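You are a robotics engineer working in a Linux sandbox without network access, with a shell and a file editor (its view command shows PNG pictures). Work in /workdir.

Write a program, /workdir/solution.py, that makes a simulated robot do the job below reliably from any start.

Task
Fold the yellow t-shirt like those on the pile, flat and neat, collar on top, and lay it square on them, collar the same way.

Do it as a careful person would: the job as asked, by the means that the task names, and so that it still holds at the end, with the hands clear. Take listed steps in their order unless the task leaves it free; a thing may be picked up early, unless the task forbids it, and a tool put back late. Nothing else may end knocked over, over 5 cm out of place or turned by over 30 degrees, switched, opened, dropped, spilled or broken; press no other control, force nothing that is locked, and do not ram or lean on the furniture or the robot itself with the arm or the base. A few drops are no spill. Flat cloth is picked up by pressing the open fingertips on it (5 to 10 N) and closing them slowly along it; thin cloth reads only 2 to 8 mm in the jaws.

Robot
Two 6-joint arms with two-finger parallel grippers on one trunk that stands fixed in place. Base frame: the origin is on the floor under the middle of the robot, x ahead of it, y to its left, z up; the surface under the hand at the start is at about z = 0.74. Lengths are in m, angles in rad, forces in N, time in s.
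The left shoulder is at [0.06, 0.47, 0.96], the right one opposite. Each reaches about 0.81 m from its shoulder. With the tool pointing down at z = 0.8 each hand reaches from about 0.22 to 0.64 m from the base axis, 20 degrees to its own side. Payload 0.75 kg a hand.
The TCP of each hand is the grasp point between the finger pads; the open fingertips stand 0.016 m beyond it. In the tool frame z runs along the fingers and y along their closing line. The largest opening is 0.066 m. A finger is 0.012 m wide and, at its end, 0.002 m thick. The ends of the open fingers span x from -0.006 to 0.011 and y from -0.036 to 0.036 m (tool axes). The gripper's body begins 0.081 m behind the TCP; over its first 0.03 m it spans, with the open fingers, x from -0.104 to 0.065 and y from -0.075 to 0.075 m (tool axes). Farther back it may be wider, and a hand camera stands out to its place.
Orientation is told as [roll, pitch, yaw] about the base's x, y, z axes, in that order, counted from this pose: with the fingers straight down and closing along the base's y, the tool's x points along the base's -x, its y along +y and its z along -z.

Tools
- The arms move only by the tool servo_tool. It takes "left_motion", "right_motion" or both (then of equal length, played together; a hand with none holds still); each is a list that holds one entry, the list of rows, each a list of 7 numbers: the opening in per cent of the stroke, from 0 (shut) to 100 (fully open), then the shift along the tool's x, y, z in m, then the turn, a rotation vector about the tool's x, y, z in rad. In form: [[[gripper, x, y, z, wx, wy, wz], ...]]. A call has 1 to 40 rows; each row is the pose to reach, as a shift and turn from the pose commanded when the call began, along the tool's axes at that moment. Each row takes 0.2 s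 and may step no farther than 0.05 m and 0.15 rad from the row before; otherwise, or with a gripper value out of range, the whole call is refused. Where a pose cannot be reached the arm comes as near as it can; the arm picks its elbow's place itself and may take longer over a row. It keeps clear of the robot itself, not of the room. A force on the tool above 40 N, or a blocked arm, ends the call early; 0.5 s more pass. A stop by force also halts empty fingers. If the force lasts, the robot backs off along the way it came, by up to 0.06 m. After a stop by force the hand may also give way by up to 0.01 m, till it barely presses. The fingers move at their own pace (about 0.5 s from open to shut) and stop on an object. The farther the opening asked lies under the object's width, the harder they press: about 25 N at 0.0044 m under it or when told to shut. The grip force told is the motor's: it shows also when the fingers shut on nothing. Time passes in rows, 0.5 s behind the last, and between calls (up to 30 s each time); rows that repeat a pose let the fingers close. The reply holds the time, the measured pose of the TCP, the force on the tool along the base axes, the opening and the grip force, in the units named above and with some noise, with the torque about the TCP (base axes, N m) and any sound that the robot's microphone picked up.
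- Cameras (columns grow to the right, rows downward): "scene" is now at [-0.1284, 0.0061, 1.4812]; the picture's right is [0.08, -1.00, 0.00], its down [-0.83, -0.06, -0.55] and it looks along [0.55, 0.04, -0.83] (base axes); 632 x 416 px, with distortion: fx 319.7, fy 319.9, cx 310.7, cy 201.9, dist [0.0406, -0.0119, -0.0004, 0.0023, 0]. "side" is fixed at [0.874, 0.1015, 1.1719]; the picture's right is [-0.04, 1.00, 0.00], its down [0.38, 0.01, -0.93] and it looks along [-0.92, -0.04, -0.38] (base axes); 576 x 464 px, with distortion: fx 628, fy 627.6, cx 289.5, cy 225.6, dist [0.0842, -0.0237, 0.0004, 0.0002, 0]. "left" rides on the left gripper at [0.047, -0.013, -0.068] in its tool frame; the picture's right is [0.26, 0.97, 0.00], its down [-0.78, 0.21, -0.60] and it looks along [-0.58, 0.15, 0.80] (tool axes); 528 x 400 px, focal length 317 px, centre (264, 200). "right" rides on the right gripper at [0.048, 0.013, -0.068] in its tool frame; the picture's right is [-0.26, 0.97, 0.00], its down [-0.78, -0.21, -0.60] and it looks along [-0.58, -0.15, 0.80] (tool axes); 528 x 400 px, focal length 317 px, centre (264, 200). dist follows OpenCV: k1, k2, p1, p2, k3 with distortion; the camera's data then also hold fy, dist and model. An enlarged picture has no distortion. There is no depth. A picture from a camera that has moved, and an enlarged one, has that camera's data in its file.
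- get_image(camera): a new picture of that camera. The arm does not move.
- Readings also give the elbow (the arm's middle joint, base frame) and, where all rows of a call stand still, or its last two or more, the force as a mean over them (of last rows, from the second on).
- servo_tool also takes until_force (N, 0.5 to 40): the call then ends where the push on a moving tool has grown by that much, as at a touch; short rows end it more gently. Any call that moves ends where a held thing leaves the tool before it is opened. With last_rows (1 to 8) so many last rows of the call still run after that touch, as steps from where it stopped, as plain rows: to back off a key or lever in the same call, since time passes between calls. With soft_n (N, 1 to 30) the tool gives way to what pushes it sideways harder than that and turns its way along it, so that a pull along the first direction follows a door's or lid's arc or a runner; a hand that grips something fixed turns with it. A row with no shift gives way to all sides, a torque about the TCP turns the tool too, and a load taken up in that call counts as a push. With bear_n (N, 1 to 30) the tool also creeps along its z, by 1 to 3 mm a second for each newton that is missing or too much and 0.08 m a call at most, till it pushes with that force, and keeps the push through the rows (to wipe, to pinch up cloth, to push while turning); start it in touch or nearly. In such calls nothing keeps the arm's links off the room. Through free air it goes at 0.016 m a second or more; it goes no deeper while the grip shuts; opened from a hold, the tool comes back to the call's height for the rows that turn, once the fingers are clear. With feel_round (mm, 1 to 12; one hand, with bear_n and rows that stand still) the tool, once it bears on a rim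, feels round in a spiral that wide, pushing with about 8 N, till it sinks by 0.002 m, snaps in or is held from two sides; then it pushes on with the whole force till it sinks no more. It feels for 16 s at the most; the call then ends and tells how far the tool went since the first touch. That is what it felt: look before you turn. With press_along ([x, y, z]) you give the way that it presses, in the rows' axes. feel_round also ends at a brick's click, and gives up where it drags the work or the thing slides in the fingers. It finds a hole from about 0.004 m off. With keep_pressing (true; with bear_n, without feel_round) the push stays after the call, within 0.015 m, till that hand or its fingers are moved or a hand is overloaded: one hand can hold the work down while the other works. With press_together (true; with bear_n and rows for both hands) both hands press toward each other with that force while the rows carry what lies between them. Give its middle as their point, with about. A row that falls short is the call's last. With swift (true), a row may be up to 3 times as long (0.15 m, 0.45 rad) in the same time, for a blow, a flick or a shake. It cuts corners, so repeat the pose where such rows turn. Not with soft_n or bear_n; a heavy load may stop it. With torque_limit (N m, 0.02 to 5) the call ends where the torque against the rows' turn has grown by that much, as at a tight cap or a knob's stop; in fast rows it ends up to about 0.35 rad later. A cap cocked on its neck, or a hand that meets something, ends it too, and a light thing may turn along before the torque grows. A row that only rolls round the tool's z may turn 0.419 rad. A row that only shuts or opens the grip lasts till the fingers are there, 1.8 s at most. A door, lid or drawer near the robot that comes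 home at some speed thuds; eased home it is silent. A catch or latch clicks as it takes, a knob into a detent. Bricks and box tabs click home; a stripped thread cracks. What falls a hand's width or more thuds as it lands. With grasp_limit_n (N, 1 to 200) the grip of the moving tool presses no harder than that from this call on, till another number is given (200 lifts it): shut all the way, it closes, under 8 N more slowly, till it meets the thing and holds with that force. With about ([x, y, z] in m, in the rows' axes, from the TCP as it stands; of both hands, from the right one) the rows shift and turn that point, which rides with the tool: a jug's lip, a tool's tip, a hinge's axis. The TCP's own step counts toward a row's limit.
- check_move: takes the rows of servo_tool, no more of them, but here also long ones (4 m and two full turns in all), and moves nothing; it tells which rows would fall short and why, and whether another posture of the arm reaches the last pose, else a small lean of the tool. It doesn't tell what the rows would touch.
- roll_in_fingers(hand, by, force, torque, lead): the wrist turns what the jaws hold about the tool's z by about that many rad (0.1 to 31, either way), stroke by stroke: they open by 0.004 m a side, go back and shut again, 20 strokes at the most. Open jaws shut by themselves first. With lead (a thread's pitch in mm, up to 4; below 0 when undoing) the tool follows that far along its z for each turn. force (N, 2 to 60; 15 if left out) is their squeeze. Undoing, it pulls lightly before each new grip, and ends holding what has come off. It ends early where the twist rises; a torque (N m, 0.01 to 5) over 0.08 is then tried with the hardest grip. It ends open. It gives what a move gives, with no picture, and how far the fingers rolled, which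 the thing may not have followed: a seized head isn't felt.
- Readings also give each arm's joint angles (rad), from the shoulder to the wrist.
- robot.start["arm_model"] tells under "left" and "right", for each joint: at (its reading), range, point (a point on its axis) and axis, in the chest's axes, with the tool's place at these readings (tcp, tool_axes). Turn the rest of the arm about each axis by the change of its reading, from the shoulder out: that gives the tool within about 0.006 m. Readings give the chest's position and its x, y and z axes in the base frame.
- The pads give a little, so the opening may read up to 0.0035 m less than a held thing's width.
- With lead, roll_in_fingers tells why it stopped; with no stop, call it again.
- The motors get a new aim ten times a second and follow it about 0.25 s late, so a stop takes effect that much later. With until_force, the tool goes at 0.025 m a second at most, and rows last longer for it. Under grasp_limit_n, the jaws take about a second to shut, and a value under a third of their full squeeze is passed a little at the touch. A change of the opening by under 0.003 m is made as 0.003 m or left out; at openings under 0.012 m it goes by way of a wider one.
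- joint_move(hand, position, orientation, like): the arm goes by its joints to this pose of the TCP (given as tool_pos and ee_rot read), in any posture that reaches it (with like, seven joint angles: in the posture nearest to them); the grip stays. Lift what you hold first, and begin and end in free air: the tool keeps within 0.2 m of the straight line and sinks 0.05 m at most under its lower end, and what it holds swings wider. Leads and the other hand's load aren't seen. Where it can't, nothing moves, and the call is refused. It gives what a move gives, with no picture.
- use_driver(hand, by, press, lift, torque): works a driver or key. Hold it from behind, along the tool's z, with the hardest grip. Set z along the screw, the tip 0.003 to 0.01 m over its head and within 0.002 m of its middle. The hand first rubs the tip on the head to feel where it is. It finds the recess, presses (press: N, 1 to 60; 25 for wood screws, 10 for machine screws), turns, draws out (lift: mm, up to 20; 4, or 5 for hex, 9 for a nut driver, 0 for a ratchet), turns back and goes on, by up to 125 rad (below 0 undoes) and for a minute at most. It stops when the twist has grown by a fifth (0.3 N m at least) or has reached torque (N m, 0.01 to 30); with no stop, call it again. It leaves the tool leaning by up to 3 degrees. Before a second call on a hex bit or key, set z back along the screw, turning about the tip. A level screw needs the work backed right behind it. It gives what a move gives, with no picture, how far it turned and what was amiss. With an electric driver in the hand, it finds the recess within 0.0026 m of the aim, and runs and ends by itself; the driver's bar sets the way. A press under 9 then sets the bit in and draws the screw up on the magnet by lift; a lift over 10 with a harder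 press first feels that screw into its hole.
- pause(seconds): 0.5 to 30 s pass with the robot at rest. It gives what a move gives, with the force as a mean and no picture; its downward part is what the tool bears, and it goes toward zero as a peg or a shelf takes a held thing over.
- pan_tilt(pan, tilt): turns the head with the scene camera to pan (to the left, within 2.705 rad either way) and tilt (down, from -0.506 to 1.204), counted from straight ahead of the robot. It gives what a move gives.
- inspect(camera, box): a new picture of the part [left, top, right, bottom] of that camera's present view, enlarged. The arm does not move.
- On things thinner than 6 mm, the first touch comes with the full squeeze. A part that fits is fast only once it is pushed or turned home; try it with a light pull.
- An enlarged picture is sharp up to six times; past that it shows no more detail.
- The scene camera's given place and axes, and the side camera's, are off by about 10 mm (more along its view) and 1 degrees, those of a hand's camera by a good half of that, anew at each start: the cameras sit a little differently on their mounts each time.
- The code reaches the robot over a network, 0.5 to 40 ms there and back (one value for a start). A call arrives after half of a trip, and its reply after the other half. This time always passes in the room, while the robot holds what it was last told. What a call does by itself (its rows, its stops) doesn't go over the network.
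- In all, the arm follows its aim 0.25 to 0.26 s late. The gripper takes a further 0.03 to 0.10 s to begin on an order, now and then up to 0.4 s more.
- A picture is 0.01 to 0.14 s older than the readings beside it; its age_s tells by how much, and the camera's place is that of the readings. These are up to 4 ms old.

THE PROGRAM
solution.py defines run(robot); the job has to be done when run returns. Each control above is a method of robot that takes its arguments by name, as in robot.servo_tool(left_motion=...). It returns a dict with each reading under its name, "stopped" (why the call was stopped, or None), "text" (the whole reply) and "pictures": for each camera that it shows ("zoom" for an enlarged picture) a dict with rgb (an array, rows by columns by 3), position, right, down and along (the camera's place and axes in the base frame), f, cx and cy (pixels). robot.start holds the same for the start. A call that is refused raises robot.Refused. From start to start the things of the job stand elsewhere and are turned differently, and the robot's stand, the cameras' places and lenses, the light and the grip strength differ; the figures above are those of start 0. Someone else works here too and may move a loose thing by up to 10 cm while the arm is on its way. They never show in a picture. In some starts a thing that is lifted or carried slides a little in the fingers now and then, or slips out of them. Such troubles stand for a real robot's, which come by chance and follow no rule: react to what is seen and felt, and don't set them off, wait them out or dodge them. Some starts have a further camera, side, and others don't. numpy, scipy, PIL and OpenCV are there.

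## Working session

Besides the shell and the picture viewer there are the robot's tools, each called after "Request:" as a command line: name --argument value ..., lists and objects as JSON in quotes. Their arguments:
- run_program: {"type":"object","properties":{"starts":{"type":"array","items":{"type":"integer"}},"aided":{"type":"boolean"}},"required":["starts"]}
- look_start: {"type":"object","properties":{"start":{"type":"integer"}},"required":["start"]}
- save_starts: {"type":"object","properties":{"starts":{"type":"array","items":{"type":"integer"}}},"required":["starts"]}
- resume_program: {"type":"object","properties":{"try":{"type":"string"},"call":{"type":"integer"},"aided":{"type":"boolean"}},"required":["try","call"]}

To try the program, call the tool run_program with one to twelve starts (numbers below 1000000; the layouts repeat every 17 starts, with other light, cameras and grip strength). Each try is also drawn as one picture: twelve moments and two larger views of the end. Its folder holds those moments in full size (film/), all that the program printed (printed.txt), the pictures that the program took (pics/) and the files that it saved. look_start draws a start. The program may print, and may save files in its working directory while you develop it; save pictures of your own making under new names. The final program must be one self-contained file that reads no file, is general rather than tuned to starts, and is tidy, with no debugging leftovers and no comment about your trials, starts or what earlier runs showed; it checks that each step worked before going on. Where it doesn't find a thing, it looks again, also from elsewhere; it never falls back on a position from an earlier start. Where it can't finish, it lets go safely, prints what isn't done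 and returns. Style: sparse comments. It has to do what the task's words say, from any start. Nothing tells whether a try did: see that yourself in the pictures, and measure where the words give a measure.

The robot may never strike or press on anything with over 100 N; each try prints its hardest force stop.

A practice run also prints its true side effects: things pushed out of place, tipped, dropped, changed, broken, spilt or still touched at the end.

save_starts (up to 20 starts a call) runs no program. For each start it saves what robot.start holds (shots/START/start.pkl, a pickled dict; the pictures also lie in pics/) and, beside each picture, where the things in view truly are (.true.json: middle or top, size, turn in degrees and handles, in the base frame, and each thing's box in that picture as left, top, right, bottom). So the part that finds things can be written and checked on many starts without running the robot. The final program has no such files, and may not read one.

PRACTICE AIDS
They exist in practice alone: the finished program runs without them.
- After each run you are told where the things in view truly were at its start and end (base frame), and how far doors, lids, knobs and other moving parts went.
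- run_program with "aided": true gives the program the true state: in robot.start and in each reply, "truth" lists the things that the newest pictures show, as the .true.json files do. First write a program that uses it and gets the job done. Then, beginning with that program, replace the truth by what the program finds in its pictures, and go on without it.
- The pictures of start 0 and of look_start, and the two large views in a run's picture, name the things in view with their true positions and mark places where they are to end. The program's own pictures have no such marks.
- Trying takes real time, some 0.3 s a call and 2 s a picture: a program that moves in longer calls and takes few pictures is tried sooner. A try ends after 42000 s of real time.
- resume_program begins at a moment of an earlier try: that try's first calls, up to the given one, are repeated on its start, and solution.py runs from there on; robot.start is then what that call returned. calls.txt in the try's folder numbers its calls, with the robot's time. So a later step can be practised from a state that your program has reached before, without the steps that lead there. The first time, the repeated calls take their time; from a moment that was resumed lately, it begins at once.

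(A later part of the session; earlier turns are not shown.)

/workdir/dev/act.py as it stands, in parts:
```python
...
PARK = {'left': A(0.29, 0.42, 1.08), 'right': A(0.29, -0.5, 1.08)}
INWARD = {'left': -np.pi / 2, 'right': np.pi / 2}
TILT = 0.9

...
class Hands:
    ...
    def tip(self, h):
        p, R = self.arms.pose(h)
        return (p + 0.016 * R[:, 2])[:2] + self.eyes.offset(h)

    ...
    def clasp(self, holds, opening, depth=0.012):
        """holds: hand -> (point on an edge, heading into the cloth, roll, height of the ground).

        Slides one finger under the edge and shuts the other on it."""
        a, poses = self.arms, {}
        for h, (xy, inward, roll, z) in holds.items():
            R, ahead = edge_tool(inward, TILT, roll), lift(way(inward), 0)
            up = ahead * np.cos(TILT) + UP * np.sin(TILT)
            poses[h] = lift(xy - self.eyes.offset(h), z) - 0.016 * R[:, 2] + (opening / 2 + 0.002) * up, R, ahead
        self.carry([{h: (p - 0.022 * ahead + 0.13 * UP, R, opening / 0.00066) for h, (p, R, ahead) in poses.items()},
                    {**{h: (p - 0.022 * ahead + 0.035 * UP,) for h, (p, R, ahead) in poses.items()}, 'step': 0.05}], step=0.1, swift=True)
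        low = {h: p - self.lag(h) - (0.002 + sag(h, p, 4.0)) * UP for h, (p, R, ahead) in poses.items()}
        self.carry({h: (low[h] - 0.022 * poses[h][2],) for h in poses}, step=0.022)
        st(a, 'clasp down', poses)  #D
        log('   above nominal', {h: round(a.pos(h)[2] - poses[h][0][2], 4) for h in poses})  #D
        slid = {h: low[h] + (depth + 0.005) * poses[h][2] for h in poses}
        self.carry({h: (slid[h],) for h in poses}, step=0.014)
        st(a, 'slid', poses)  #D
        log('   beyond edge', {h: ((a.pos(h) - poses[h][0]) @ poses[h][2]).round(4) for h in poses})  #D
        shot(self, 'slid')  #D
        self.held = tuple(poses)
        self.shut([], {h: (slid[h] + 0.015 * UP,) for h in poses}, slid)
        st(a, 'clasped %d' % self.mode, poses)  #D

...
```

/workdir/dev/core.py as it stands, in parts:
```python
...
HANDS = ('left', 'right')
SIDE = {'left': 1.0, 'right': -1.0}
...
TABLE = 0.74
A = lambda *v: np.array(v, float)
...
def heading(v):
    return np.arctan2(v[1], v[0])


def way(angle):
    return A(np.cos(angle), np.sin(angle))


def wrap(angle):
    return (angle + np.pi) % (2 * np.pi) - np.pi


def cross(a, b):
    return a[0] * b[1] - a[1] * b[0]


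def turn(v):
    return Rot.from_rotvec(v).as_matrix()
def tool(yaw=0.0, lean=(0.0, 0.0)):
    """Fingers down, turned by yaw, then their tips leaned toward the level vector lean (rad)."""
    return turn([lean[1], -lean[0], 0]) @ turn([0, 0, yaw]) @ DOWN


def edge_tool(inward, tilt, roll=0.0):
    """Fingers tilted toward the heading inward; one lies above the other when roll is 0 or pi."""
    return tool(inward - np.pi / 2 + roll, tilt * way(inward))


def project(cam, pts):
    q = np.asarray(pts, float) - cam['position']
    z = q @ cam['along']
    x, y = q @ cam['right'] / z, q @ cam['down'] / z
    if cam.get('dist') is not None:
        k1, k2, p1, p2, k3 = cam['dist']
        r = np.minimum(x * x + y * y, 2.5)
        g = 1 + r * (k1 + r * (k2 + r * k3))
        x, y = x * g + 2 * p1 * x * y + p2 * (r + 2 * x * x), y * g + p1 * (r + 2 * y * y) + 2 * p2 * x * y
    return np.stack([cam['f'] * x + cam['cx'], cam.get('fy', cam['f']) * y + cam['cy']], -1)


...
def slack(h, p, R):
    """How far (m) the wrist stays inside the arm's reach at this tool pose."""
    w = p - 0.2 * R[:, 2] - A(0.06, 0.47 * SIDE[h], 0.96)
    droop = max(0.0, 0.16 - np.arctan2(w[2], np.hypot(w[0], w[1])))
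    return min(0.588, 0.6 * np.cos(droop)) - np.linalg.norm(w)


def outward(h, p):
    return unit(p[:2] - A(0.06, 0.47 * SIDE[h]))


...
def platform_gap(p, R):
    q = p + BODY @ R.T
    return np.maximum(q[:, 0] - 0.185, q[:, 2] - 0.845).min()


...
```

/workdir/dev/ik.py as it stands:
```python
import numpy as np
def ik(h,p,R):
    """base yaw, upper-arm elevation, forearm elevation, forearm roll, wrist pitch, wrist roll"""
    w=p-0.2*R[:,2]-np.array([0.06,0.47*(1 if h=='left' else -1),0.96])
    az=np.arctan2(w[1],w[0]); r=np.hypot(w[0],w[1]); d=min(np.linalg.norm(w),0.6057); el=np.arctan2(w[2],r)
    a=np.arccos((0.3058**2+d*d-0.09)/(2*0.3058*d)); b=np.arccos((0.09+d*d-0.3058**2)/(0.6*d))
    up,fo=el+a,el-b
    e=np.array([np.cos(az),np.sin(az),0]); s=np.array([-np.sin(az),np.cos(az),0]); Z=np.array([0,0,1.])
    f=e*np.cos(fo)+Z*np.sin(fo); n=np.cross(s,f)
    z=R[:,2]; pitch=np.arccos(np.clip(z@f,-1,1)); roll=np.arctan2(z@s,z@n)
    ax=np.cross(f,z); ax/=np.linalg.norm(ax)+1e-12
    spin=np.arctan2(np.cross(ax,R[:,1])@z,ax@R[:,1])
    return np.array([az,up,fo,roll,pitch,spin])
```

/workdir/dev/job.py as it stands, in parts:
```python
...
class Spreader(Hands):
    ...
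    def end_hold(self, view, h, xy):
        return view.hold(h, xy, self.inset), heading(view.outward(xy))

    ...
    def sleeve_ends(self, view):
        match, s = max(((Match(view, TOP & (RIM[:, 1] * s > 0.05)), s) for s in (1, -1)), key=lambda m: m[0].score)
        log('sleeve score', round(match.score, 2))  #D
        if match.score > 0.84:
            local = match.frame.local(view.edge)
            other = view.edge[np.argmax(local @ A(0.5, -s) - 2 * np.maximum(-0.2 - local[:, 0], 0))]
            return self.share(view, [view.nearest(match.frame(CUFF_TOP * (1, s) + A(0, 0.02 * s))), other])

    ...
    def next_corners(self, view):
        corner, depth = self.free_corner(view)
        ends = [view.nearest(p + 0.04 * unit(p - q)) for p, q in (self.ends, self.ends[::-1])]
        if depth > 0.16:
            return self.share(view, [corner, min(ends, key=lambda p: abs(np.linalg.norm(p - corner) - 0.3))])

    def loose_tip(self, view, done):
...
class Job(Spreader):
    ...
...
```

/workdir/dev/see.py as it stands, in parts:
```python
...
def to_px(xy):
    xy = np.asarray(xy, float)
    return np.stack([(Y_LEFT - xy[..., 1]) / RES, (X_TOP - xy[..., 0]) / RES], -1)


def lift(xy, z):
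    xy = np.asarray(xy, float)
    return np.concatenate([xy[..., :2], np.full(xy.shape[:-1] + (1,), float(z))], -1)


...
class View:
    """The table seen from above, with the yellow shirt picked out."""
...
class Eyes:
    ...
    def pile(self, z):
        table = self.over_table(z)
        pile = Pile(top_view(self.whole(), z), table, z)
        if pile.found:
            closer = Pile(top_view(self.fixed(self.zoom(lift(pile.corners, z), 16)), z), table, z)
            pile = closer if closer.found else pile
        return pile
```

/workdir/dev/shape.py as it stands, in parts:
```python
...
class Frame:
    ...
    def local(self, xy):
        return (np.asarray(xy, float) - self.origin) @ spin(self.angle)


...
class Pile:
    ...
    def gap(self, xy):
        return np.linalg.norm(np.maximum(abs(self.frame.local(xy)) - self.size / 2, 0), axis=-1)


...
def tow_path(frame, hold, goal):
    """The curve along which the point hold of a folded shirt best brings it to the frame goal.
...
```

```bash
        return (xy, yaw), frame(A(u, s * min(2 * half - v + 0.012, half - 0.015)))

    def fold_sides(self, view, frame):
        for first in (True, False, False):
            plans = {h: self.flap(view, frame, h, first) for h in HANDS}
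            plans = {h: plan for h, plan in plans.items() if plan}
            log('flaps', plans)  #D
            if not plans:
                break
            try:
                self.pinch({h: hold for h, (hold, goal) in plans.items()}, opening=0.03, rise=0.004)
                for h, ((start, _), goal) in plans.items():
                    height = 0.25 * np.linalg.norm(goal - start) + 0.012
                    self.carry([{h: self.place(h, start + t * (goal - start), TABLE + 0.02 + up * height)}
                                for t, up in ((0.2, 0.75), (0.5, 1.0), (0.8, 0.7), (0.96, 0.25))], step=0.035)
                    self.set_down({h: (goal, TABLE + 0.014, None)})
                    self.let_go(45, {h: 0.02 * unit(goal - start)}, (h,))
            except Setback as why:
                log('setback', why)  #D
                self.let_go()
            view = self.look('sides')
        return view

    def fold_half(self, view, frame):
        """Takes the strip by its shoulders and lays them on the hem."""
        u, v = frame.local(view.edge).T
        station = min(np.median(u[(abs(abs(v) - 0.075) < 0.01) & (u > -0.1)]) - 0.024, frame.local(A(0.288, frame.origin[1]))[0])
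        near = abs(u - station) < 0.01
        edges = {h: frame(A(station, -SIDE[h] * (-SIDE[h] * v[near]).max())) for h in HANDS}
        inward = {h: frame.angle + np.pi + INWARD[h] for h in HANDS}
        log('half', station, edges)  #D
        rolling = VARIANT % 4 != 2
        if rolling:
            roll = {'left': (0, np.pi), 'right': (np.pi, 0)}
            self.clasp({h: (edges[h], inward[h], roll[h][0], TABLE) for h in HANDS}, 0.05)

            def grip(h, t):
                return edge_tool(inward[h], TILT + 0.45 * np.sin(np.pi * t), np.interp(t, (0, 1), roll[h]))
        else:
            for h in HANDS:
                self.pinch({h: (view.hold(h, frame(A(0.03, -SIDE[h] * 0.12)), 0.011, 0.0, 0.015), 0.0)}, opening=0.03, rise=0.015)
                self.carry({h: self.place(h, self.tip(h), TABLE + 0.03, tool(self.yaw[h], 0.6 * way(inward[h])))}, swift=True)

            def grip(h, t):
                return tool(self.yaw[h], 0.5 * way(inward[h]))
        starts = {h: self.tip(h) for h in HANDS}
        back = -way(frame.angle)
        self.carry([{**{h: self.place(h, starts[h] + x * back, TABLE + z, grip(h, t)) for h in HANDS}, 'spin': 0.25}
                    for x, z, t in ((0.01, 0.07, 0.1), (0.02, 0.13, 0.25), (0.02, 0.18, 0.42))], step=0.04, swift=True)
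        shot(self, 'raised')  #D
        view = self.look('raised')
        u, v = frame.local(view.edge).T
        end = np.percentile(u[(abs(v) < 0.06) & (u < u.min() + 0.04)], 30)
        rim = v[u < end + 0.05]
        goal = frame(A(end - 0.004 + (0.024 if rolling else 0.0), (rim.min() + rim.max()) / 2))
        mid = (starts['left'] + starts['right']) / 2
        log('hem end', end, 'goal', goal, 'from', mid)  #D
        self.carry([{**{h: self.place(h, starts[h] + x * (goal - mid), TABLE + z, grip(h, t)) for h in HANDS}, 'spin': 0.25}
                    for x, z, t in ((0.35, 0.185, 0.55), (0.65, 0.155, 0.72), (0.88, 0.1, 0.9), (0.98, 0.06, 1.0))], step=0.035, swift=True)
        self.set_down({h: (starts[h] + goal - mid, TABLE + 0.032, grip(h, 1.0)) for h in HANDS})
        st(self.arms, 'landed')  #D
        shot(self, 'landed')  #D
        if rolling:
            self.unclasp(0.04)
        else:
            self.let_go(45, {h: 0.02 * back for h in HANDS})

    def bundle(self, about, z):
        view = self.look('bundle', z)
        frame, size = rectangle(view.mask & hull(biggest(opened(view.yellow, 2))), about)
        log('bundle', frame.origin.round(3), round(np.degrees(frame.angle)), size.round(3), 'on pile', self.pile.frame.local(frame.origin).round(3), round(np.degrees(wrap(frame.angle - self.pile.frame.angle))))  #D
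        shot(self, 'bundle')  #D
        return view, frame, size

    def tow(self, view, frame, size, station, goal, ground, height):
        """Clasps the folded shirt's right edge and draws it to the frame goal; gives the heading it should have."""
        u, v = frame.local(view.edge[self.pile.gap(view.edge) < 9]).T
        edge = A(station, max(v[abs(u - station) < 0.01].min(), -size[1] / 2 - 0.01))
        self.clasp({'right': (frame(edge), frame.angle + np.pi / 2, 0, ground)}, 0.062)
        hold = edge + A(0, 0.028)
        cost, frames = tow_path(frame, hold, goal)
        log('tow', hold, 'cost', round(cost, 2), 'to', round(np.degrees(frames[-1].angle)), 'want', round(np.degrees(goal.angle)), 'tip', frame.local(self.tip('right')))  #D
        z = self.pile.z
        legs = [{'right': self.place('right', f(hold), z + 0.025 + height * np.clip(np.linalg.norm(f(hold) - goal(hold)) / 0.1 - 0.2, 0, 1),
                                     edge_tool(f.angle + np.pi / 2, TILT + 0.15))} for f in frames[2::2]]
        if np.linalg.norm(frame(hold) - goal(hold)) < 0.12:
            legs = legs[1::2]
        self.carry(legs[:len(legs) * 3 // 5], step=0.03)
        shot(self, 'towing')  #D
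        self.carry(legs[len(legs) * 3 // 5:], step=0.03)
        self.set_down({'right': (goal(hold), z + 0.016, edge_tool(frames[-1].angle + np.pi / 2, TILT + 0.15))})
        shot(self, 'towed')  #D
        self.unclasp()
        return frames[-1].angle

    def stack(self, about):
        pile = self.pile = self.eyes.pile(0.78)
        view, frame, size = self.bundle(about, TABLE + 0.015)
        target = pile.frame
        corner = A(0.03 - size[0] / 2, 0.028 - size[1] / 2)
        if VARIANT % 2:
            station = min(np.linspace(corner[0], -corner[0] - 0.02, 8), key=lambda u: tow_path(frame, A(u, corner[1]), target)[0])
            goal, height = target, 0.04
        else:
            station, height = corner[0], 0.01
            askew = abs(wrap(tow_path(frame, corner, target)[1][-1].angle - target.angle))
            goal = Frame(target(A(0, 0.025 * (askew > 0.08))), target.angle)
        about = self.tow(view, frame, size, station, goal, TABLE, height)
        for _ in range(2):
            view, frame, size = self.bundle(about, pile.z + 0.012)
            miss = np.linalg.norm(frame(BOX * size) - target(BOX * size), axis=1).max()
            options = [(tow_path(frame, A(u, 0.028 - size[1] / 2), target)[0], u) for u in np.linspace(0.03 - size[0] / 2, size[0] / 2 - 0.045, 8)
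                       if target.local(frame(A(u, -size[1] / 2)))[1] > 0.012 - FOLDED[1] / 2]
            log('miss', round(miss, 3), options)  #D
            if miss < 0.018 or not options or time.time() - T0 > 8000:
                return
            station = min(options)[1]
            on_pile = pile.gap(frame(A(station, -size[1] / 2 - 0.02))) < 0.015
            about = self.tow(view, frame, size, station, target, pile.z + 0.002 if on_pile else TABLE, 0.01)
        self.bundle(about, pile.z + 0.012)  #D


def run(robot):
    global VARIANT
    VARIANT = layout(robot)
    job = Job(robot)
    try:
        view, frame = job.spread()
        view = job.fold_sides(view, frame)
        job.fold_half(view, frame)
        job.stack(wrap(frame.angle + np.pi))
    except Setback as why:
        log('FAILED', why)  #D
        job.put_down()
        job.look('failed')
E
cat > dry.py <<'E'
"""Dry run of the stages on drawn views."""
import sys,os; sys.path.insert(0,'/workdir/dev')
from fake import *
import cv2
os.makedirs('/tmp/fake',exist_ok=True); os.chdir('/tmp/fake')
sp=importlib.util.spec_from_file_location('sol','/workdir/solution.py'); m=importlib.util.module_from_spec(sp); sp.loader.exec_module(m)
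A=m.A
m.shot=lambda *a:None; m.keep=lambda *a:None; m.st=lambda *a:None
def draw(poly):
    im=np.zeros((m.ROWS,m.COLS,3),np.uint8); im[:]=(80,110,150); cv2.fillPoly(im,[np.round(m.to_px(poly)).astype(np.int32)],(220,180,60))
    return m.View(im.astype(np.float32),np.ones(im.shape[:2],bool))
def mk(k,variant=0):
    f=Fake(k); f.mod=m; m.VARIANT=variant
    j=m.Job.__new__(m.Job); m.Hands.__init__(j,f); j.eyes.left_edge=0.6; j.inset=0.016
    T=[t for t in json.load(open(f'/workdir/shots/{k}/pics/000_scene.true.json'))['things'] if 'white' in t['name']][0]
    p=m.Pile.__new__(m.Pile); p.found=True; p.z=0.78; p.frame=m.Frame(T['centre'][:2],np.radians(T['yaw']+90)); p.size=A(0.22,0.18); p.corners=p.frame(m.BOX*p.size)
    j.pile=p; j.eyes.pile=lambda z:p
    return j
def stage(n,j): print('--',n,round(j.robot.r['t'],1))
def box(a,b,w=0.095): return A([a,w],[b,w],[b,-w],[a,-w])
if __name__=='__main__':
  m.log=lambda *a: print('      ',*a) if a[0] in ('tow','miss','bundle','half','hem end') else None
  for arg in sys.argv[1:]:
    k,var=map(int,arg.split(':'))
    j=mk(k,var); y=j.lane(m.Frame((0.26,0),np.pi)(m.RIM*(1,.9)),.07); print('=====',k,var,'lane',y)
    v=draw(A([0.3,0.0],[0.5,0.0],[0.5,0.2],[0.3,0.2])); j.eyes.shirt=lambda z=0:v
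    if arg==sys.argv[1]:
      stage('draw',j); j.draw_out(v,j.loose_tip(v,[])); j.pinch({'right':(A(0.33,0.04),-2.0)}); stage('lay',j); j.lay_out(0.33); print(j.next_corners(v),j.loose_tip(v,['ends']),j.loose_tip(v,['drawn']*2))
      stage('sleeves',j); j.pinch({'right':(A(0.53,-0.06),-0.8),'left':(A(0.27,0.3),1.9)}); j.lay_out(0.42)
      fr=m.Frame((0.11,0.05),np.pi); v=draw(fr(m.SHAPE)); hands=j.hem_corners(v)
      res=[True,False]; j.front_faces_me=lambda:res.pop(0)
      v1=draw(m.Frame((0.39,-0.02),1.75)(m.SHAPE+A(0.4,0))); j.eyes.shirt=lambda z=0:v1
      stage('hem',j); j.lay_by_hem(v,hands)
    fr=m.Frame((0.262,y),np.pi); v=draw(fr(m.SHAPE)); print(j.lies_flat(v).origin)
    strip=draw(fr(box(0.0,-0.415))); vs=[draw(fr(A([0,.095],[-.415,.16],[-.415,-.15],[0,-.095]))),strip]; j.eyes.shirt=lambda z=0:vs.pop(0)
    stage('sides',j); v=j.fold_sides(v,fr)
    vs=[draw(fr(box(-0.05,-0.32)))]; stage('half',j); j.fold_half(v,fr)
    cur=[m.Frame((0.49,y),0)]; j.eyes.shirt=lambda z=0:draw(cur[0](m.BOX*m.FOLDED))
    tp=m.tow_path; last=[None]
    def tp2(*a): r=tp(*a); last[0]=r[1][-1]; return r
    m.tow_path=tp2; un=j.unclasp
    def un2(*a): un(*a); cur[0]=last[0]
    j.unclasp=un2
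    stage('stack',j); j.stack(0); stage('end',j); m.tow_path=tp
E
./mk.sh core.py e1.py see.py shape.py act.py job.py; python3 dry.py 0:0 14:1 7:0 7:1 11:2 2>&1 | cut -c1-200
```

```text
built
===== 0 0 lane 0.0
-- draw 1.5
-- lay 15.8
{'left': array([0.302, 0.2  ]), 'right': array([0.5  , 0.002])} [0.5   0.002] [0.5   0.002]
-- sleeves 26.5
-- hem 41.7
[0.26238405 0.00036519]
-- sides 68.5
-- half 99.7
       half -0.025999999999999968 {'left': array([0.288, 0.094]), 'right': array([ 0.288, -0.094])}
JOINT left [0.289 0.228 0.968] [-0.73  1.78 -0.5  -0.38  0.37  1.44] 0.69
JOINT left [0.289 0.189 0.946] [-0.72  1.62 -0.66 -1.19  0.33  2.6 ] 1.16
JOINT right [ 0.289 -0.257  0.968] [ 0.61  1.85 -0.48  0.53  0.43 -1.66] 0.63
JOINT right [ 0.288 -0.209  0.946] [ 0.65  1.66 -0.66  1.19  0.38 -2.65] 0.98
JOINT left [0.288 0.151 0.923] [-0.71  1.42 -0.78 -1.54  0.48 -2.95] 5.55
JOINT right [ 0.288 -0.16   0.924] [ 0.68  1.44 -0.79  1.53  0.5   2.94] 5.59
JOINT left [0.308 0.076 0.892] [-0.69  0.97 -1.05 -2.03  0.97 -3.03] 0.2
JOINT left [0.308 0.076 0.908] [-0.68  1.   -1.02 -2.03  1.    3.06] 6.09
JOINT right [ 0.308 -0.075  0.892] [ 0.69  0.97 -1.05  2.03  0.97  3.03] 0.2
JOINT right [ 0.308 -0.076  0.908] [ 0.68  1.   -1.02  2.03  1.   -3.06] 6.09
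       hem end -0.31999999999999995 goal [0.562 0.001] from [0.288 0.   ]
-- stack 115.4
       bundle [ 0.49 -0.  ] -2 [0.235 0.196] on pile [-0.106  0.384] 11
       tow [-0.08736833 -0.06895725] cost 1.03 to 45 want -13 tip [-0.08731108 -0.05941718]
       bundle [ 0.424 -0.311] 44 [0.235 0.196] on pile [-0.1    0.066] 57
       miss 0.265 [(np.float64(0.9907612991174091), np.float64(-0.08734361800566737)), (np.float64(0.9983576859888821), np.float64(-0.06453115571833384)), (np.float64(0.9590324909211212), np.float64(-
       tow [ 0.04953116 -0.06543986] cost 0.37 to 7 want -13 tip [ 0.05017371 -0.05616017]
       bundle [ 0.483 -0.414] 6 [0.234 0.196] on pile [-0.019 -0.021] 19
       miss 0.078 []
-- end 141.5
===== 14 1 lane 0.07
[0.26261819 0.07012753]
-- sides 1.5
-- half 33.2
       half -0.025999999999999968 {'left': array([0.288, 0.166]), 'right': array([ 0.288, -0.026])}
JOINT left [0.289 0.272 0.968] [-0.54  1.89 -0.47 -0.6   0.48  1.77] 0.77
JOINT left [0.288 0.243 0.946] [-0.51  1.73 -0.65 -1.17  0.49  2.72] 0.96
JOINT left [0.288 0.213 0.923] [-0.5   1.53 -0.8  -1.43  0.63 -2.9 ] 5.62
JOINT left [0.308 0.147 0.892] [-0.49  1.04 -1.13 -1.88  1.08 -2.98] 0.21
JOINT left [0.308 0.148 0.908] [-0.48  1.08 -1.1  -1.87  1.12  3.1 ] 6.08
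JOINT right [ 0.308 -0.007  0.891] [ 0.83  0.88 -0.95  2.11  0.85  3.09] 0.19
JOINT right [ 0.308 -0.007  0.908] [ 0.82  0.91 -0.93  2.12  0.88 -3.01] 6.1
       hem end -0.31999999999999995 goal [0.562 0.071] from [0.288 0.07 ]
-- stack 48.4
       bundle [0.49 0.07] -2 [0.235 0.196] on pile [0.247 0.227] -35
       tow [-0.06526309 -0.06829735] cost 0.01 to 33 want 33 tip [-0.06522102 -0.05875428]
       bundle [ 0.407 -0.255] 33 [0.233 0.193] on pile [-0.  0.] 0
       miss 0.001 []
-- end 63.0
===== 7 0 lane 0.0
[0.26238405 0.00036519]
-- sides 1.3
-- half 31.9
       half -0.025999999999999968 {'left': array([0.288, 0.094]), 'right': array([ 0.288, -0.094])}
JOINT left [0.289 0.227 0.968] [-0.74  1.78 -0.5  -0.38  0.37  1.43] 0.69
JOINT left [0.289 0.189 0.946] [-0.72  1.62 -0.66 -1.19  0.33  2.6 ] 1.16
JOINT right [ 0.289 -0.257  0.968] [ 0.61  1.85 -0.48  0.53  0.43 -1.66] 0.63
JOINT right [ 0.289 -0.209  0.946] [ 0.65  1.66 -0.66  1.19  0.38 -2.65] 0.99
JOINT left [0.288 0.15  0.923] [-0.71  1.42 -0.78 -1.54  0.48 -2.95] 5.55
JOINT right [ 0.288 -0.16   0.923] [ 0.68  1.44 -0.79  1.53  0.5   2.94] 5.59
JOINT left [0.308 0.075 0.892] [-0.69  0.97 -1.05 -2.03  0.97 -3.03] 0.2
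JOINT left [0.308 0.076 0.908] [-0.68  1.   -1.02 -2.03  1.    3.06] 6.09
JOINT right [ 0.308 -0.075  0.892] [ 0.69  0.97 -1.05  2.03  0.97  3.03] 0.2
JOINT right [ 0.308 -0.075  0.908] [ 0.68  1.   -1.02  2.03  1.   -3.06] 6.09
       hem end -0.31999999999999995 goal [0.562 0.001] from [2.88000000e-01 1.04083409e-17]
-- stack 47.7
       bundle [ 0.49 -0.  ] -2 [0.235 0.196] on pile [-0.096  0.471] 21
       tow [-0.08736833 -0.06895725] cost 0.89 to 15 want -23 tip [-0.08731108 -0.05941718]
       bundle [ 0.363 -0.388] 14 [0.235 0.197] on pile [-0.061  0.064] 37
       miss 0.184 [(np.float64(0.6828916696815455), np.float64(-0.08725813910503769)), (np.float64(0.6921567246396005), np.float64(-0.0644700993607412)), (np.float64(0.6657627167393767), np.float64(-0
       tow [ 0.07225814 -0.0664673 ] cost 0.18 to -18 want -23 tip [ 0.07229868 -0.05689131]
       bundle [ 0.386 -0.475] -15 [0.237 0.199] on pile [-0.006 -0.007] 8
       miss 0.029 []
-- end 73.6
===== 7 1 lane 0.0
[0.26238405 0.00036519]
-- sides 1.3
-- half 33.0
       half -0.025999999999999968 {'left': array([0.288, 0.094]), 'right': array([ 0.288, -0.094])}
JOINT left [0.289 0.227 0.968] [-0.74  1.78 -0.5  -0.38  0.37  1.43] 0.69
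JOINT left [0.289 0.189 0.946] [-0.72  1.62 -0.66 -1.19  0.33  2.6 ] 1.16
JOINT right [ 0.289 -0.257  0.968] [ 0.61  1.85 -0.48  0.53  0.43 -1.66] 0.63
JOINT right [ 0.289 -0.209  0.946] [ 0.65  1.66 -0.66  1.19  0.38 -2.65] 0.99
JOINT left [0.288 0.15  0.923] [-0.71  1.42 -0.78 -1.54  0.48 -2.95] 5.55
JOINT right [ 0.288 -0.16   0.923] [ 0.68  1.44 -0.79  1.53  0.5   2.94] 5.59
JOINT left [0.308 0.075 0.892] [-0.69  0.97 -1.05 -2.03  0.97 -3.03] 0.2
JOINT left [0.308 0.076 0.908] [-0.68  1.   -1.02 -2.03  1.    3.06] 6.09
JOINT right [ 0.308 -0.075  0.892] [ 0.69  0.97 -1.05  2.03  0.97  3.03] 0.2
JOINT right [ 0.308 -0.075  0.908] [ 0.68  1.   -1.02  2.03  1.   -3.06] 6.09
       hem end -0.31999999999999995 goal [0.562 0.001] from [2.88000000e-01 1.04083409e-17]
-- stack 48.8
       bundle [ 0.49 -0.  ] -2 [0.235 0.196] on pile [-0.096  0.471] 21
       tow [ 0.00105262 -0.06625766] cost 0.03 to -23 want -23 tip [ 0.00104914 -0.05676558]
       bundle [ 0.394 -0.471] -22 [0.234 0.194] on pile [-0. -0.] 1
       miss 0.002 []
-- end 63.5
===== 11 2 lane 0.0
[0.26238405 0.00036519]
-- sides 1.5
-- half 33.1
       half -0.025999999999999968 {'left': array([0.288, 0.094]), 'right': array([ 0.288, -0.094])}
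JOINT left [0.272 0.085 0.783] [-0.91  0.92 -1.01 -1.4   0.36  0.39] 1.11
JOINT right [ 0.272 -0.085  0.783] [ 0.91  0.92 -1.01  1.4   0.36 -0.39] 1.11
       hem end -0.31999999999999995 goal [0.586 0.001] from [0.2722 0.0003]
-- stack 51.8
       bundle [ 0.49 -0.  ] -2 [0.235 0.196] on pile [-0.17   0.354] 27
       tow [-0.08736833 -0.06895725] cost 1.15 to 36 want -29 tip [-0.08731108 -0.05941718]
       bundle [ 0.399 -0.28 ] 33 [0.238 0.199] on pile [-0.114  0.064] 62
       miss 0.291 [(np.float64(1.078673388025674), np.float64(-0.08909124464934559)), (np.float64(1.0847654439034269), np.float64(-0.06577946046381827)), (np.float64(1.040183593123805), np.float64(-0.
       tow [ 0.05077946 -0.06591232] cost 0.42 to -8 want -29 tip [ 0.05073036 -0.05639226]
       bundle [ 0.438 -0.403] -7 [0.234 0.195] on pile [-0.02  -0.024] 22
       miss 0.09 []
-- end 78.1
```

```bash
cd /workdir/dev; python3 - <<'E'
from core import *
from ik import ik
import numpy as np
for name,r0,r1,d0,d1 in (('0->pi',np.pi,2*np.pi,0,0),('yaw out at end',np.pi,2*np.pi,0,0.35),('-pi start, yaw',0,np.pi,-0.3,0),('-pi start, yaw+',0,np.pi,0.3,0)):
  for y in (0.07,0.14,0.0):
    print(name,y)
    for x,z,t in ((0.288,0.76,0),(0.3,0.81,.1),(.31,.87,.25),(.31,.92,.42),(.39,.925,.55),(.47,.895,.72),(.53,.84,.9),(.56,.8,1),(.56,.772,1),(.6,.772,1)):
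        R=edge_tool(-np.pi/2+d0+(d1-d0)*t,0.9+.45*np.sin(np.pi*t),r0+(r1-r0)*t); p=A(x,y,z)-0.016*R[:,2]
        if t in (0,.42,.72,1) and z!=.8: print('   ',x,t,ik('left',p,R).round(2)[3:],round(slack('left',p,R),3),round(platform_gap(p,R),3))
E
```

```text
0->pi 0.07
    0.288 0 [-2.07  0.68  1.16] 0.231 0.028
    0.31 0.42 [-2.02  1.04 -0.26] 0.274 0.062
    0.47 0.72 [-1.61  1.03 -1.6 ] 0.134 0.196
    0.56 1 [-1.08  0.93 -2.94] 0.027 0.271
    0.6 1 [-0.97  1.06 -3.12] -0.009 0.311
0->pi 0.14
    0.288 0 [-1.99  0.78  1.29] 0.268 0.028
    0.31 0.42 [-1.86  1.15 -0.24] 0.311 0.062
    0.47 0.72 [-1.54  1.14 -1.53] 0.159 0.196
    0.56 1 [-1.11  0.98 -2.77] 0.052 0.271
    0.6 1 [-1.02  1.07 -2.92] 0.015 0.311
0->pi 0.0
    0.288 0 [-2.06  0.56  1.  ] 0.184 0.028
    0.31 0.42 [-2.12  0.91 -0.31] 0.227 0.062
    0.47 0.72 [-1.63  0.92 -1.71] 0.1 0.196
    0.56 1 [-0.99  0.94  3.1 ] -0.005 0.271
    0.6 1 [-0.87  1.11  2.9 ] -0.039 0.311
yaw out at end 0.07
    0.288 0 [-2.07  0.68  1.16] 0.231 0.028
    0.31 0.42 [-2.27  0.96 -0.15] 0.296 0.047
    0.47 0.72 [-1.94  0.82 -1.42] 0.176 0.171
    0.56 1 [-1.38  0.56 -2.87] 0.073 0.245
    0.6 1 [-1.19  0.62 -3.07] 0.038 0.285
yaw out at end 0.14
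    0.288 0 [-1.99  0.78  1.29] 0.268 0.028
    0.31 0.42 [-2.08  1.09 -0.15] 0.337 0.047
    0.47 0.72 [-1.84  0.94 -1.39] 0.206 0.171
    0.56 1 [-1.44  0.64 -2.68] 0.101 0.245
    0.6 1 [-1.28  0.68 -2.86] 0.065 0.285
yaw out at end 0.0
    0.288 0 [-2.06  0.56  1.  ] 0.184 0.028
    0.31 0.42 [-2.39  0.84 -0.17] 0.246 0.047
    0.47 0.72 [-1.99  0.7  -1.49] 0.138 0.171
    0.56 1 [-1.18  0.5   3.11] 0.037 0.245
    0.6 1 [-0.97  0.61  2.89] 0.005 0.285
-pi start, yaw 0.07
    0.288 0 [-1.56  0.8  -2.19] 0.194 0.021
    0.31 0.42 [-1.78  1.14  2.77] 0.242 0.076
    0.47 0.72 [-1.52  1.1   1.49] 0.118 0.221
    0.56 1 [-1.08  0.93  0.21] 0.027 0.3
    0.6 1 [-0.97  1.06  0.02] -0.009 0.34
-pi start, yaw 0.14
    0.288 0 [-1.51  0.87 -2.04] 0.23 0.021
    0.31 0.42 [-1.64  1.25  2.82] 0.276 0.076
    0.47 0.72 [-1.46  1.21  1.57] 0.143 0.221
    0.56 1 [-1.11  0.98  0.37] 0.052 0.3
    0.6 1 [-1.02  1.07  0.22] 0.015 0.34
-pi start, yaw 0.0
    0.288 0 [-1.54  0.74 -2.38] 0.15 0.021
    0.31 0.42 [-1.86  1.03  2.69] 0.199 0.076
    0.47 0.72 [-1.54  1.01  1.38] 0.085 0.221
    0.56 1 [-0.99  0.94 -0.04] -0.005 0.3
    0.6 1 [-0.87  1.11 -0.25] -0.039 0.34
-pi start, yaw+ 0.07
    0.288 0 [-2.68  0.63 -1.74] 0.253 -0.024
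    0.31 0.42 [-2.32  0.95  3.01] 0.3 0.061
    0.47 0.72 [-1.7   0.96  1.59] 0.149 0.208
    0.56 1 [-1.08  0.93  0.21] 0.027 0.3
    0.6 1 [-0.97  1.06  0.02] -0.009 0.34
-pi start, yaw+ 0.14
    0.288 0 [-2.56  0.77 -1.68] 0.294 -0.024
    0.31 0.42 [-2.13  1.07  3.01] 0.341 0.061
    0.47 0.72 [-1.63  1.07  1.65] 0.175 0.208
    0.56 1 [-1.11  0.98  0.37] 0.052 0.3
    0.6 1 [-1.02  1.07  0.22] 0.015 0.34
-pi start, yaw+ 0.0
    0.288 0 [-2.75  0.47 -1.78] 0.203 -0.024
    0.31 0.42 [-2.44  0.83  3.  ] 0.249 0.061
    0.47 0.72 [-1.73  0.84  1.5 ] 0.114 0.208
    0.56 1 [-0.99  0.94 -0.04] -0.005 0.3
    0.6 1 [-0.87  1.11 -0.25] -0.039 0.34
```

```bash
cd /workdir/dev; python3 - <<'E'
s=open('core.py').read()
a=s.index('def edge_tool'); b=s.index('def project')
s=s[:a]+'''def edge_tool(h, yaw, tilt, roll=0.0):
    """Fingers tilted from the hand's own side across the heading yaw, one above the other unless rolled."""
    return tool(yaw + roll, tilt * way(yaw - SIDE[h] * np.pi / 2))


'''+s[b:]
s=s.replace('''def cross(a, b):
    return a[0] * b[1] - a[1] * b[0]


''','')
open('core.py','w').write(s)
s=open('act.py').read()
s=s.replace("INWARD = {'left': -np.pi / 2, 'right': np.pi / 2}\n","")
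s=s.replace("(point on an edge, heading into the cloth, roll, height of the ground)","(point on an edge, the edge's heading, height of the ground)")
s=s.replace("""        for h, (xy, inward, roll, z) in holds.items():
            R, ahead = edge_tool(inward, TILT, roll), lift(way(inward), 0)
""","""        for h, (xy, yaw, z) in holds.items():
            R, ahead = edge_tool(h, yaw, TILT), lift(way(yaw - SIDE[h] * np.pi / 2), 0)
""")
open('act.py','w').write(s)
s=open('job.py').read()
s=s.replace("""        inward = {h: frame.angle + np.pi + INWARD[h] for h in HANDS}
""","""        yaw = wrap(frame.angle + np.pi)
""")
s=s.replace("""            roll = {'left': (0, np.pi), 'right': (np.pi, 0)}
            self.clasp({h: (edges[h], inward[h], roll[h][0], TABLE) for h in HANDS}, 0.05)
""","""            self.clasp({h: (edges[h], yaw, TABLE) for h in HANDS}, 0.05)
""")
s=s.replace("return edge_tool(inward[h], TILT + 0.45 * np.sin(np.pi * t), np.interp(t, (0, 1), roll[h]))","return edge_tool(h, yaw + 0.15 * SIDE[h] * t, TILT + 0.1 * t + 0.4 * np.sin(np.pi * t), 2.75 * SIDE[h] * t)")
s=s.replace("tool(self.yaw[h], 0.6 * way(inward[h])))}, swift=True)","edge_tool(h, yaw, 0.65))}, swift=True)")
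s=s.replace("return tool(self.yaw[h], 0.5 * way(inward[h]))","return edge_tool(h, yaw, 0.65)")
s=s.replace("(frame(edge), frame.angle + np.pi / 2, 0, ground)","(frame(edge), frame.angle, ground)")
s=s.replace("edge_tool(f.angle + np.pi / 2, TILT + 0.15)","edge_tool('right', f.angle, TILT + 0.15)").replace("edge_tool(frames[-1].angle + np.pi / 2, TILT + 0.15)","edge_tool('right', frames[-1].angle, TILT + 0.15)")
s=s.replace("view.edge[self.pile.gap(view.edge) < 9]","view.edge")
a=s.index("        corner = A(0.03 - size[0]"); b=s.index("        for _ in range(2):\n            view, frame, size")
s=s[:a]+'''        stations = [u for u in np.linspace(0.03 - size[0] / 2, size[0] / 2 - 0.045, 12) if VARIANT % 3 or abs(u) > 0.045]
        station = min(stations, key=lambda u: tow_path(frame, A(u, 0.028 - size[1] / 2), target)[0])
        about = self.tow(view, frame, size, station, target, TABLE, (0.02, 0.05)[VARIANT % 2])
'''+s[b:]
open('job.py','w').write(s)
E
./mk.sh core.py e1.py see.py shape.py act.py job.py; python3 dry.py 0:0 14:1 7:0 7:1 11:2 9:0 13:0 5:1 16:3 2>&1 | cut -c1-160
```

```text
built
===== 0 0 lane 0.0
-- draw 1.5
-- lay 15.2
{'left': array([0.302, 0.2  ]), 'right': array([0.5  , 0.002])} [0.5   0.002] [0.5   0.002]
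-- sleeves 25.9
-- hem 41.2
[0.26238405 0.00036519]
-- sides 68.5
-- half 100.2
       half -0.025999999999999968 {'left': array([0.288, 0.094]), 'right': array([ 0.288, -0.094])}
       hem end -0.31999999999999995 goal [0.562 0.001] from [2.88000000e-01 3.46944695e-18]
-- stack 115.3
       bundle [ 0.49 -0.  ] -2 [0.235 0.196] on pile [-0.106  0.384] 11
       tow [ 0.05784682 -0.06457791] cost 0.34 to -19 want -13 tip [ 0.05792354 -0.05505884]
JOINT right [ 0.446 -0.22   0.833] [ 0.41  0.95 -1.16  2.52  0.7  -1.3 ] 0.04
JOINT right [ 0.44  -0.24   0.833] [ 0.37  0.97 -1.2   2.54  0.73 -1.33] 0.04
       bundle [ 0.515 -0.394] -22 [0.237 0.199] on pile [0.007 0.006] -9
       miss 0.032 [(np.float64(0.778857761834276), np.float64(-0.08832767622291296))]
       tow [-0.08832768 -0.07126129] cost 0.78 to -16 want -13 tip [-0.08832176 -0.06171765]
       bundle [ 0.51  -0.403] -17 [0.235 0.195] on pile [ 0.004 -0.004] -4
       miss 0.017 []
-- end 139.7
===== 14 1 lane 0.07
[0.26261819 0.07012753]
-- sides 1.5
-- half 32.7
       half -0.025999999999999968 {'left': array([0.288, 0.166]), 'right': array([ 0.288, -0.026])}
       hem end -0.31999999999999995 goal [0.562 0.071] from [0.288 0.07 ]
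-- stack 47.9
       bundle [0.49 0.07] -2 [0.235 0.196] on pile [0.247 0.227] -35
       tow [-0.07284682 -0.06847733] cost 0.03 to 34 want 33 tip [-0.0728176  -0.05898225]
       bundle [ 0.406 -0.254] 32 [0.237 0.198] on pile [-0.     0.001] -1
       miss 0.005 []
-- end 62.2
===== 7 0 lane 0.0
[0.26238405 0.00036519]
-- sides 1.3
-- half 33.0
       half -0.025999999999999968 {'left': array([0.288, 0.094]), 'right': array([ 0.288, -0.094])}
       hem end -0.31999999999999995 goal [0.562 0.001] from [2.88000000e-01 1.04083409e-17]
-- stack 47.6
       bundle [ 0.49 -0.  ] -2 [0.235 0.196] on pile [-0.096  0.471] 21
       tow [ 0.05784682 -0.06457791] cost 0.47 to -30 want -23 tip [ 0.05792354 -0.05505884]
JOINT right [ 0.435 -0.154  0.833] [ 0.6   0.91 -1.11  2.72  0.62 -1.36] 0.25
JOINT right [ 0.415 -0.175  0.833] [ 0.64  0.96 -1.18  2.94  0.67 -1.48] 0.22
JOINT right [ 0.396 -0.195  0.833] [ 0.69  1.   -1.25 -3.14  0.73 -1.57] 6.08
JOINT right [ 0.382 -0.217  0.833] [ 0.69  1.03 -1.31 -3.08  0.79 -1.59] 0.06
JOINT right [ 0.368 -0.239  0.833] [ 0.69  1.06 -1.36 -3.02  0.84 -1.6 ] 0.06
JOINT right [ 0.359 -0.262  0.833] [ 0.64  1.07 -1.42 -3.08  0.9  -1.58] 0.06
JOINT right [ 0.351 -0.286  0.833] [ 0.57  1.09 -1.47 -3.14  0.95 -1.57] 0.07
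JOINT right [ 0.347 -0.311  0.833] [ 0.42  1.1  -1.52  2.98  1.   -1.56] 6.12
JOINT right [ 0.343 -0.336  0.833] [ 0.25  1.1  -1.55  2.8   1.03 -1.56] 0.18
JOINT right [ 0.345 -0.363  0.833] [ 0.03  1.1  -1.55  2.53  1.03 -1.56] 0.26
       bundle [ 0.405 -0.468] -31 [0.234 0.195] on pile [0.009 0.007] -8
       miss 0.032 [(np.float64(0.28660906337761943), np.float64(-0.08713542094557206)), (np.float64(0.06990489361115461), np.float64(-0.06438244353255147))]
       tow [-0.06438244 -0.06841114] cost 0.07 to -27 want -23 tip [-0.06438568 -0.05888794]
       bundle [ 0.397 -0.477] -25 [0.234 0.198] on pile [ 0.006 -0.004] -2
       miss 0.013 []
-- end 73.3
===== 7 1 lane 0.0
[0.26238405 0.00036519]
-- sides 1.3
-- half 32.4
       half -0.025999999999999968 {'left': array([0.288, 0.094]), 'right': array([ 0.288, -0.094])}
       hem end -0.31999999999999995 goal [0.562 0.001] from [2.8800000e-01 6.9388939e-18]
-- stack 47.6
       bundle [ 0.49 -0.  ] -2 [0.235 0.196] on pile [-0.096  0.471] 21
       tow [ 0.01428227 -0.06589771] cost 0.01 to -23 want -23 tip [ 0.01434316 -0.05636664]
       bundle [ 0.394 -0.471] -22 [0.234 0.194] on pile [-0. -0.] 1
       miss 0.003 []
-- end 62.2
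===== 11 2 lane 0.0
[0.26238405 0.00036519]
-- sides 1.5
-- half 33.3
       half -0.025999999999999968 {'left': array([0.288, 0.094]), 'right': array([ 0.288, -0.094])}
JOINT left [0.272 0.086 0.783] [-0.89  0.91 -1.05 -1.59  0.39  0.59] 1.26
JOINT right [ 0.272 -0.085  0.783] [ 0.89  0.91 -1.04  1.59  0.39 -0.59] 1.26
       hem end -0.31999999999999995 goal [0.586 0.001] from [0.2722 0.0003]
-- stack 51.4
       bundle [ 0.49 -0.  ] -2 [0.235 0.196] on pile [-0.17   0.354] 27
       tow [ 0.02880379 -0.06541778] cost 0.01 to -29 want -29 tip [ 0.02883663 -0.05593171]
       bundle [ 0.466 -0.392] -30 [0.236 0.195] on pile [-0.001 -0.   ] -1
       miss 0.003 []
-- end 65.3
===== 9 0 lane 0.035
[0.26258647 0.03512959]
-- sides 1.5
-- half 33.2
       half -0.025999999999999968 {'left': array([0.288, 0.13 ]), 'right': array([ 0.288, -0.06 ])}
       hem end -0.31999999999999995 goal [0.562 0.035] from [0.288 0.035]
-- stack 48.4
       bundle [0.49  0.035] 2 [0.236 0.199] on pile [0.233 0.256] -23
       tow [-0.05861467 -0.0650845 ] cost 0.01 to 25 want 25 tip [-0.05863058 -0.05557505]
       bundle [ 0.387 -0.295] 27 [0.237 0.196] on pile [-0. -0.] 2
       miss 0.006 []
-- end 62.9
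===== 13 0 lane 0.0
[0.26238405 0.00036519]
-- sides 1.5
-- half 33.2
       half -0.025999999999999968 {'left': array([0.288, 0.094]), 'right': array([ 0.288, -0.094])}
       hem end -0.31999999999999995 goal [0.562 0.001] from [ 2.88000000e-01 -3.46944695e-18]
-- stack 48.4
       bundle [ 0.49 -0.  ] -2 [0.235 0.196] on pile [-0.161  0.346] 21
       tow [ 0.05784682 -0.06457791] cost 0.23 to -30 want -23 tip [ 0.05792354 -0.05505884]
       bundle [ 0.514 -0.378] -28 [0.235 0.199] on pile [0.009 0.007] -5
       miss 0.025 []
-- end 62.3
===== 5 1 lane 0.0
[0.26238405 0.00036519]
-- sides 1.3
-- half 33.0
       half -0.025999999999999968 {'left': array([0.288, 0.094]), 'right': array([ 0.288, -0.094])}
       hem end -0.31999999999999995 goal [0.562 0.001] from [ 2.88000000e-01 -3.46944695e-18]
-- stack 48.2
       bundle [ 0.49 -0.  ] -2 [0.235 0.196] on pile [-0.038  0.51 ] 13
       tow [-0.00023924 -0.06631765] cost 0.03 to -14 want -15 tip [-0.00025027 -0.05680458]
       bundle [ 0.394 -0.503] -16 [0.236 0.199] on pile [-0.001 -0.   ] -1
       miss 0.004 []
-- end 62.8
===== 16 3 lane 0.05
[0.26261819 0.05012753]
-- sides 1.5
-- half 31.9
       half -0.025999999999999968 {'left': array([0.288, 0.146]), 'right': array([ 0.288, -0.046])}
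       hem end -0.31999999999999995 goal [0.562 0.051] from [0.288 0.05 ]
-- stack 47.1
       bundle [0.49 0.05] -2 [0.235 0.196] on pile [-0.037  0.346] 9
       tow [ 0.05784682 -0.06457791] cost 0.52 to -39 want -11 tip [ 0.05792354 -0.05505884]
JOINT right [ 0.408 -0.445  0.946] [-0.3   1.43 -0.58  0.86  0.98 -0.36] 0.73
       bundle [ 0.5   -0.284] -41 [0.236 0.197] on pile [0.037 0.02 ] -30
       miss 0.122 [(np.float64(0.6742863300336798), np.float64(-0.08796878309550615)), (np.float64(0.44602270684179607), np.float64(-0.06497770221107582)), (np.
JOINT right [ 0.396 -0.34   0.948] [ 0.05  1.56 -0.7   1.36  0.62 -0.31] 0.72
       tow [-0.04198662 -0.06903526] cost 0.33 to -30 want -11 tip [-0.04203904 -0.05954651]
JOINT right [ 0.348 -0.438  0.946] [-0.35  1.57 -0.59  0.82  1.09 -0.46] 0.63
       bundle [ 0.476 -0.317] -29 [0.234 0.196] on pile [ 0.02  -0.017] -18
       miss 0.071 []
-- end 72.5
```

```bash
cd /workdir/dev; python3 - <<'E'
s=open('job.py').read()
s=s.replace("        hold = edge + A(0, 0.028)\n","        hold = frame.local(self.tip('right'))\n")
s=s.replace("""        z = self.pile.z
        legs =""","""        z = self.pile.z

        def grip(f):
            return edge_tool('right', max(f.angle, heading(outward('right', f(hold))) - 0.95), TILT + 0.1)
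        legs =""")
s=s.replace("edge_tool('right', f.angle, TILT + 0.15))}","grip(f))}").replace("edge_tool('right', frames[-1].angle, TILT + 0.15)","grip(frames[-1])")
s=s.replace("""        stations = [u for u in np.linspace(0.03 - size[0] / 2, size[0] / 2 - 0.045, 12) if VARIANT % 3 or abs(u) > 0.045]
        station = min(stations, key=lambda u: tow_path(frame, A(u, 0.028 - size[1] / 2), target)[0])
""","""        stations = np.linspace(0.03 - size[0] / 2, size[0] / 2 - 0.045, 12)
        station = min(stations, key=lambda u: tow_path(frame, A(u, 0.032 - size[1] / 2), target)[0] + 0.3 * (VARIANT % 3 == 0 and abs(u) < 0.045))
""").replace("A(u, 0.028 - size[1] / 2)","A(u, 0.032 - size[1] / 2)")
open('job.py','w').write(s)
E
./mk.sh core.py e1.py see.py shape.py act.py job.py; python3 dry.py 0:0 7:0 16:3 3:3 2>&1 | cut -c1-160 | grep -v '^--'; cat mt.py; python3 - <<'E'
import sys,os,glob,json,cv2,numpy as np,importlib.util,time
os.chdir('/tmp/fake'); sys.path.insert(0,'/workdir/dev')
sp=importlib.util.spec_from_file_location('sol','/workdir/solution.py'); m=importlib.util.module_from_spec(sp); sp.loader.exec_module(m)
A=m.A; m.log=lambda *a:None
j=m.Job.__new__(m.Job); j.inset=0.016; j.ends=[A(0.295,0.37),A(0.295,-0.14)]
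ims=[]
for k,n in ((0,6),(0,12),(3,5),(4,6),(4,13),(5,6),(5,11),(6,6),(6,11),(7,6),(7,11),(8,12),(9,6),(10,6),(10,11),(11,6),(14,6),(0,8)):
    f=f'/workdir/runs/007_start{k}/v{n:02d}_state_raw.png'; im=cv2.imread(f); v=m.View(im[:,:,::-1].astype(np.float32),np.ones(im.shape[:2],bool))
    t=time.time(); p=j.sleeve_ends(v); c=(0,0,255)
    if not p: p=j.next_corners(v); c=(255,0,0)
    if p:
        for h in p: cv2.circle(im,tuple(m.to_px(j.end_hold(v,h,p[h])[0]).astype(int)),4,c,-1)
    else: cv2.circle(im,tuple(m.to_px(j.loose_tip(v,['ends'])).astype(int)),4,(255,255,255),-1)
    (a,b),(c,d)=m.to_px(((0.68,0.46),(0.2,-0.22))).astype(int); ims.append(im[b:d,a:c])
cv2.imwrite('/workdir/dev/s.png',np.vstack([np.hstack(ims[i:i+5]+[ims[0]*0]*(5-len(ims[i:i+5]))) for i in range(0,len(ims),5)])); print(time.time()-t)
E
```

```text
built
===== 0 0 lane 0.0
{'left': array([0.302, 0.2  ]), 'right': array([0.5  , 0.002])} [0.5   0.002] [0.5   0.002]
[0.26238405 0.00036519]
       half -0.025999999999999968 {'left': array([0.288, 0.094]), 'right': array([ 0.288, -0.094])}
       hem end -0.31999999999999995 goal [0.562 0.001] from [0.288 0.   ]
       bundle [ 0.49 -0.  ] -2 [0.235 0.196] on pile [-0.106  0.384] 11
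       tow [ 0.01434316 -0.05636664] cost 0.02 to -14 want -13 tip [ 0.01434316 -0.05636664]
       bundle [ 0.508 -0.397] -15 [0.235 0.195] on pile [0.    0.001] -2
       miss 0.006 []
===== 7 0 lane 0.0
[0.26238405 0.00036519]
       half -0.025999999999999968 {'left': array([0.288, 0.094]), 'right': array([ 0.288, -0.094])}
       hem end -0.31999999999999995 goal [0.562 0.001] from [0.288 0.   ]
       bundle [ 0.49 -0.  ] -2 [0.235 0.196] on pile [-0.096  0.471] 21
       tow [ 0.01434316 -0.05636664] cost 0.03 to -24 want -23 tip [ 0.01434316 -0.05636664]
       bundle [ 0.395 -0.471] -22 [0.236 0.197] on pile [0.001 0.001] 1
       miss 0.003 []
===== 16 3 lane 0.05
[0.26261819 0.05012753]
       half -0.025999999999999968 {'left': array([0.288, 0.146]), 'right': array([ 0.288, -0.046])}
       hem end -0.31999999999999995 goal [0.562 0.051] from [0.288 0.05 ]
       bundle [0.49 0.05] -2 [0.235 0.196] on pile [-0.037  0.346] 9
       tow [-0.00025027 -0.05680458] cost 0.03 to -11 want -11 tip [-0.00025027 -0.05680458]
       bundle [ 0.459 -0.297] -13 [0.237 0.198] on pile [-0.001 -0.   ] -2
       miss 0.006 []
===== 3 3 lane 0.0
[0.26238405 0.00036519]
       half -0.025999999999999968 {'left': array([0.288, 0.094]), 'right': array([ 0.288, -0.094])}
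       hem end -0.31999999999999995 goal [0.562 0.001] from [0.288 0.   ]
       bundle [ 0.49 -0.  ] -2 [0.235 0.196] on pile [0.097 0.306] -17
       tow [-0.01474375 -0.05723951] cost 0.03 to 14 want 15 tip [-0.01474375 -0.05723951]
       bundle [ 0.477 -0.321] 17 [0.236 0.198] on pile [ 0.001 -0.   ] 2
       miss 0.005 []
from util import *
import re
exec(open('see.py').read()); exec(open('shape.py').read())
fs=[f for f in sorted(glob.glob(f'/workdir/runs/{sys.argv[1]}_start*/v*_raw.png')) if re.search(sys.argv[2],os.path.basename(f))]
ims=[]
for f in fs:
    im=cv2.imread(f); v=View(im[:,:,::-1].astype(np.float32),(GRID[...,0]>0.2)&(GRID[...,0]<0.8)&(GRID[...,1]<0.6))
    t=time.time(); ms=[Match(v,p) for p in (TOP,BOTTOM)]; t=time.time()-t
    for m,p,c in zip(ms,(TOP,BOTTOM),((0,0,255),(255,0,0))):
        for q,w in zip(to_px(m.frame(RIM[p])).astype(int),m.fit[p]): cv2.circle(im,tuple(q),3 if w>0.5 else 1,c,-1)
    (a,b),(c,d)=to_px(((0.76,0.58),(0.16,-0.26))).astype(int); im=im[b:d,a:c].copy()
    m=ms[0]
    cv2.putText(im,re.search(r'start(\d+)',f).group(1)+'/'+os.path.basename(f)[1:3]+' T%.2f (%.1f %.1f %.1f) B%.2f A%.3f'%(m.score,m.fit[SLEEVE[1]].mean(),m.fit[YOKE].mean(),m.fit[SLEEVE[-1]].mean(),ms[1].score,v.area),(2,16),0,.55,(255,255,255),2)
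    ims.append(im)
print(len(ims),t); sheet(ims,6,'s.png',316)
0.11251091957092285
```

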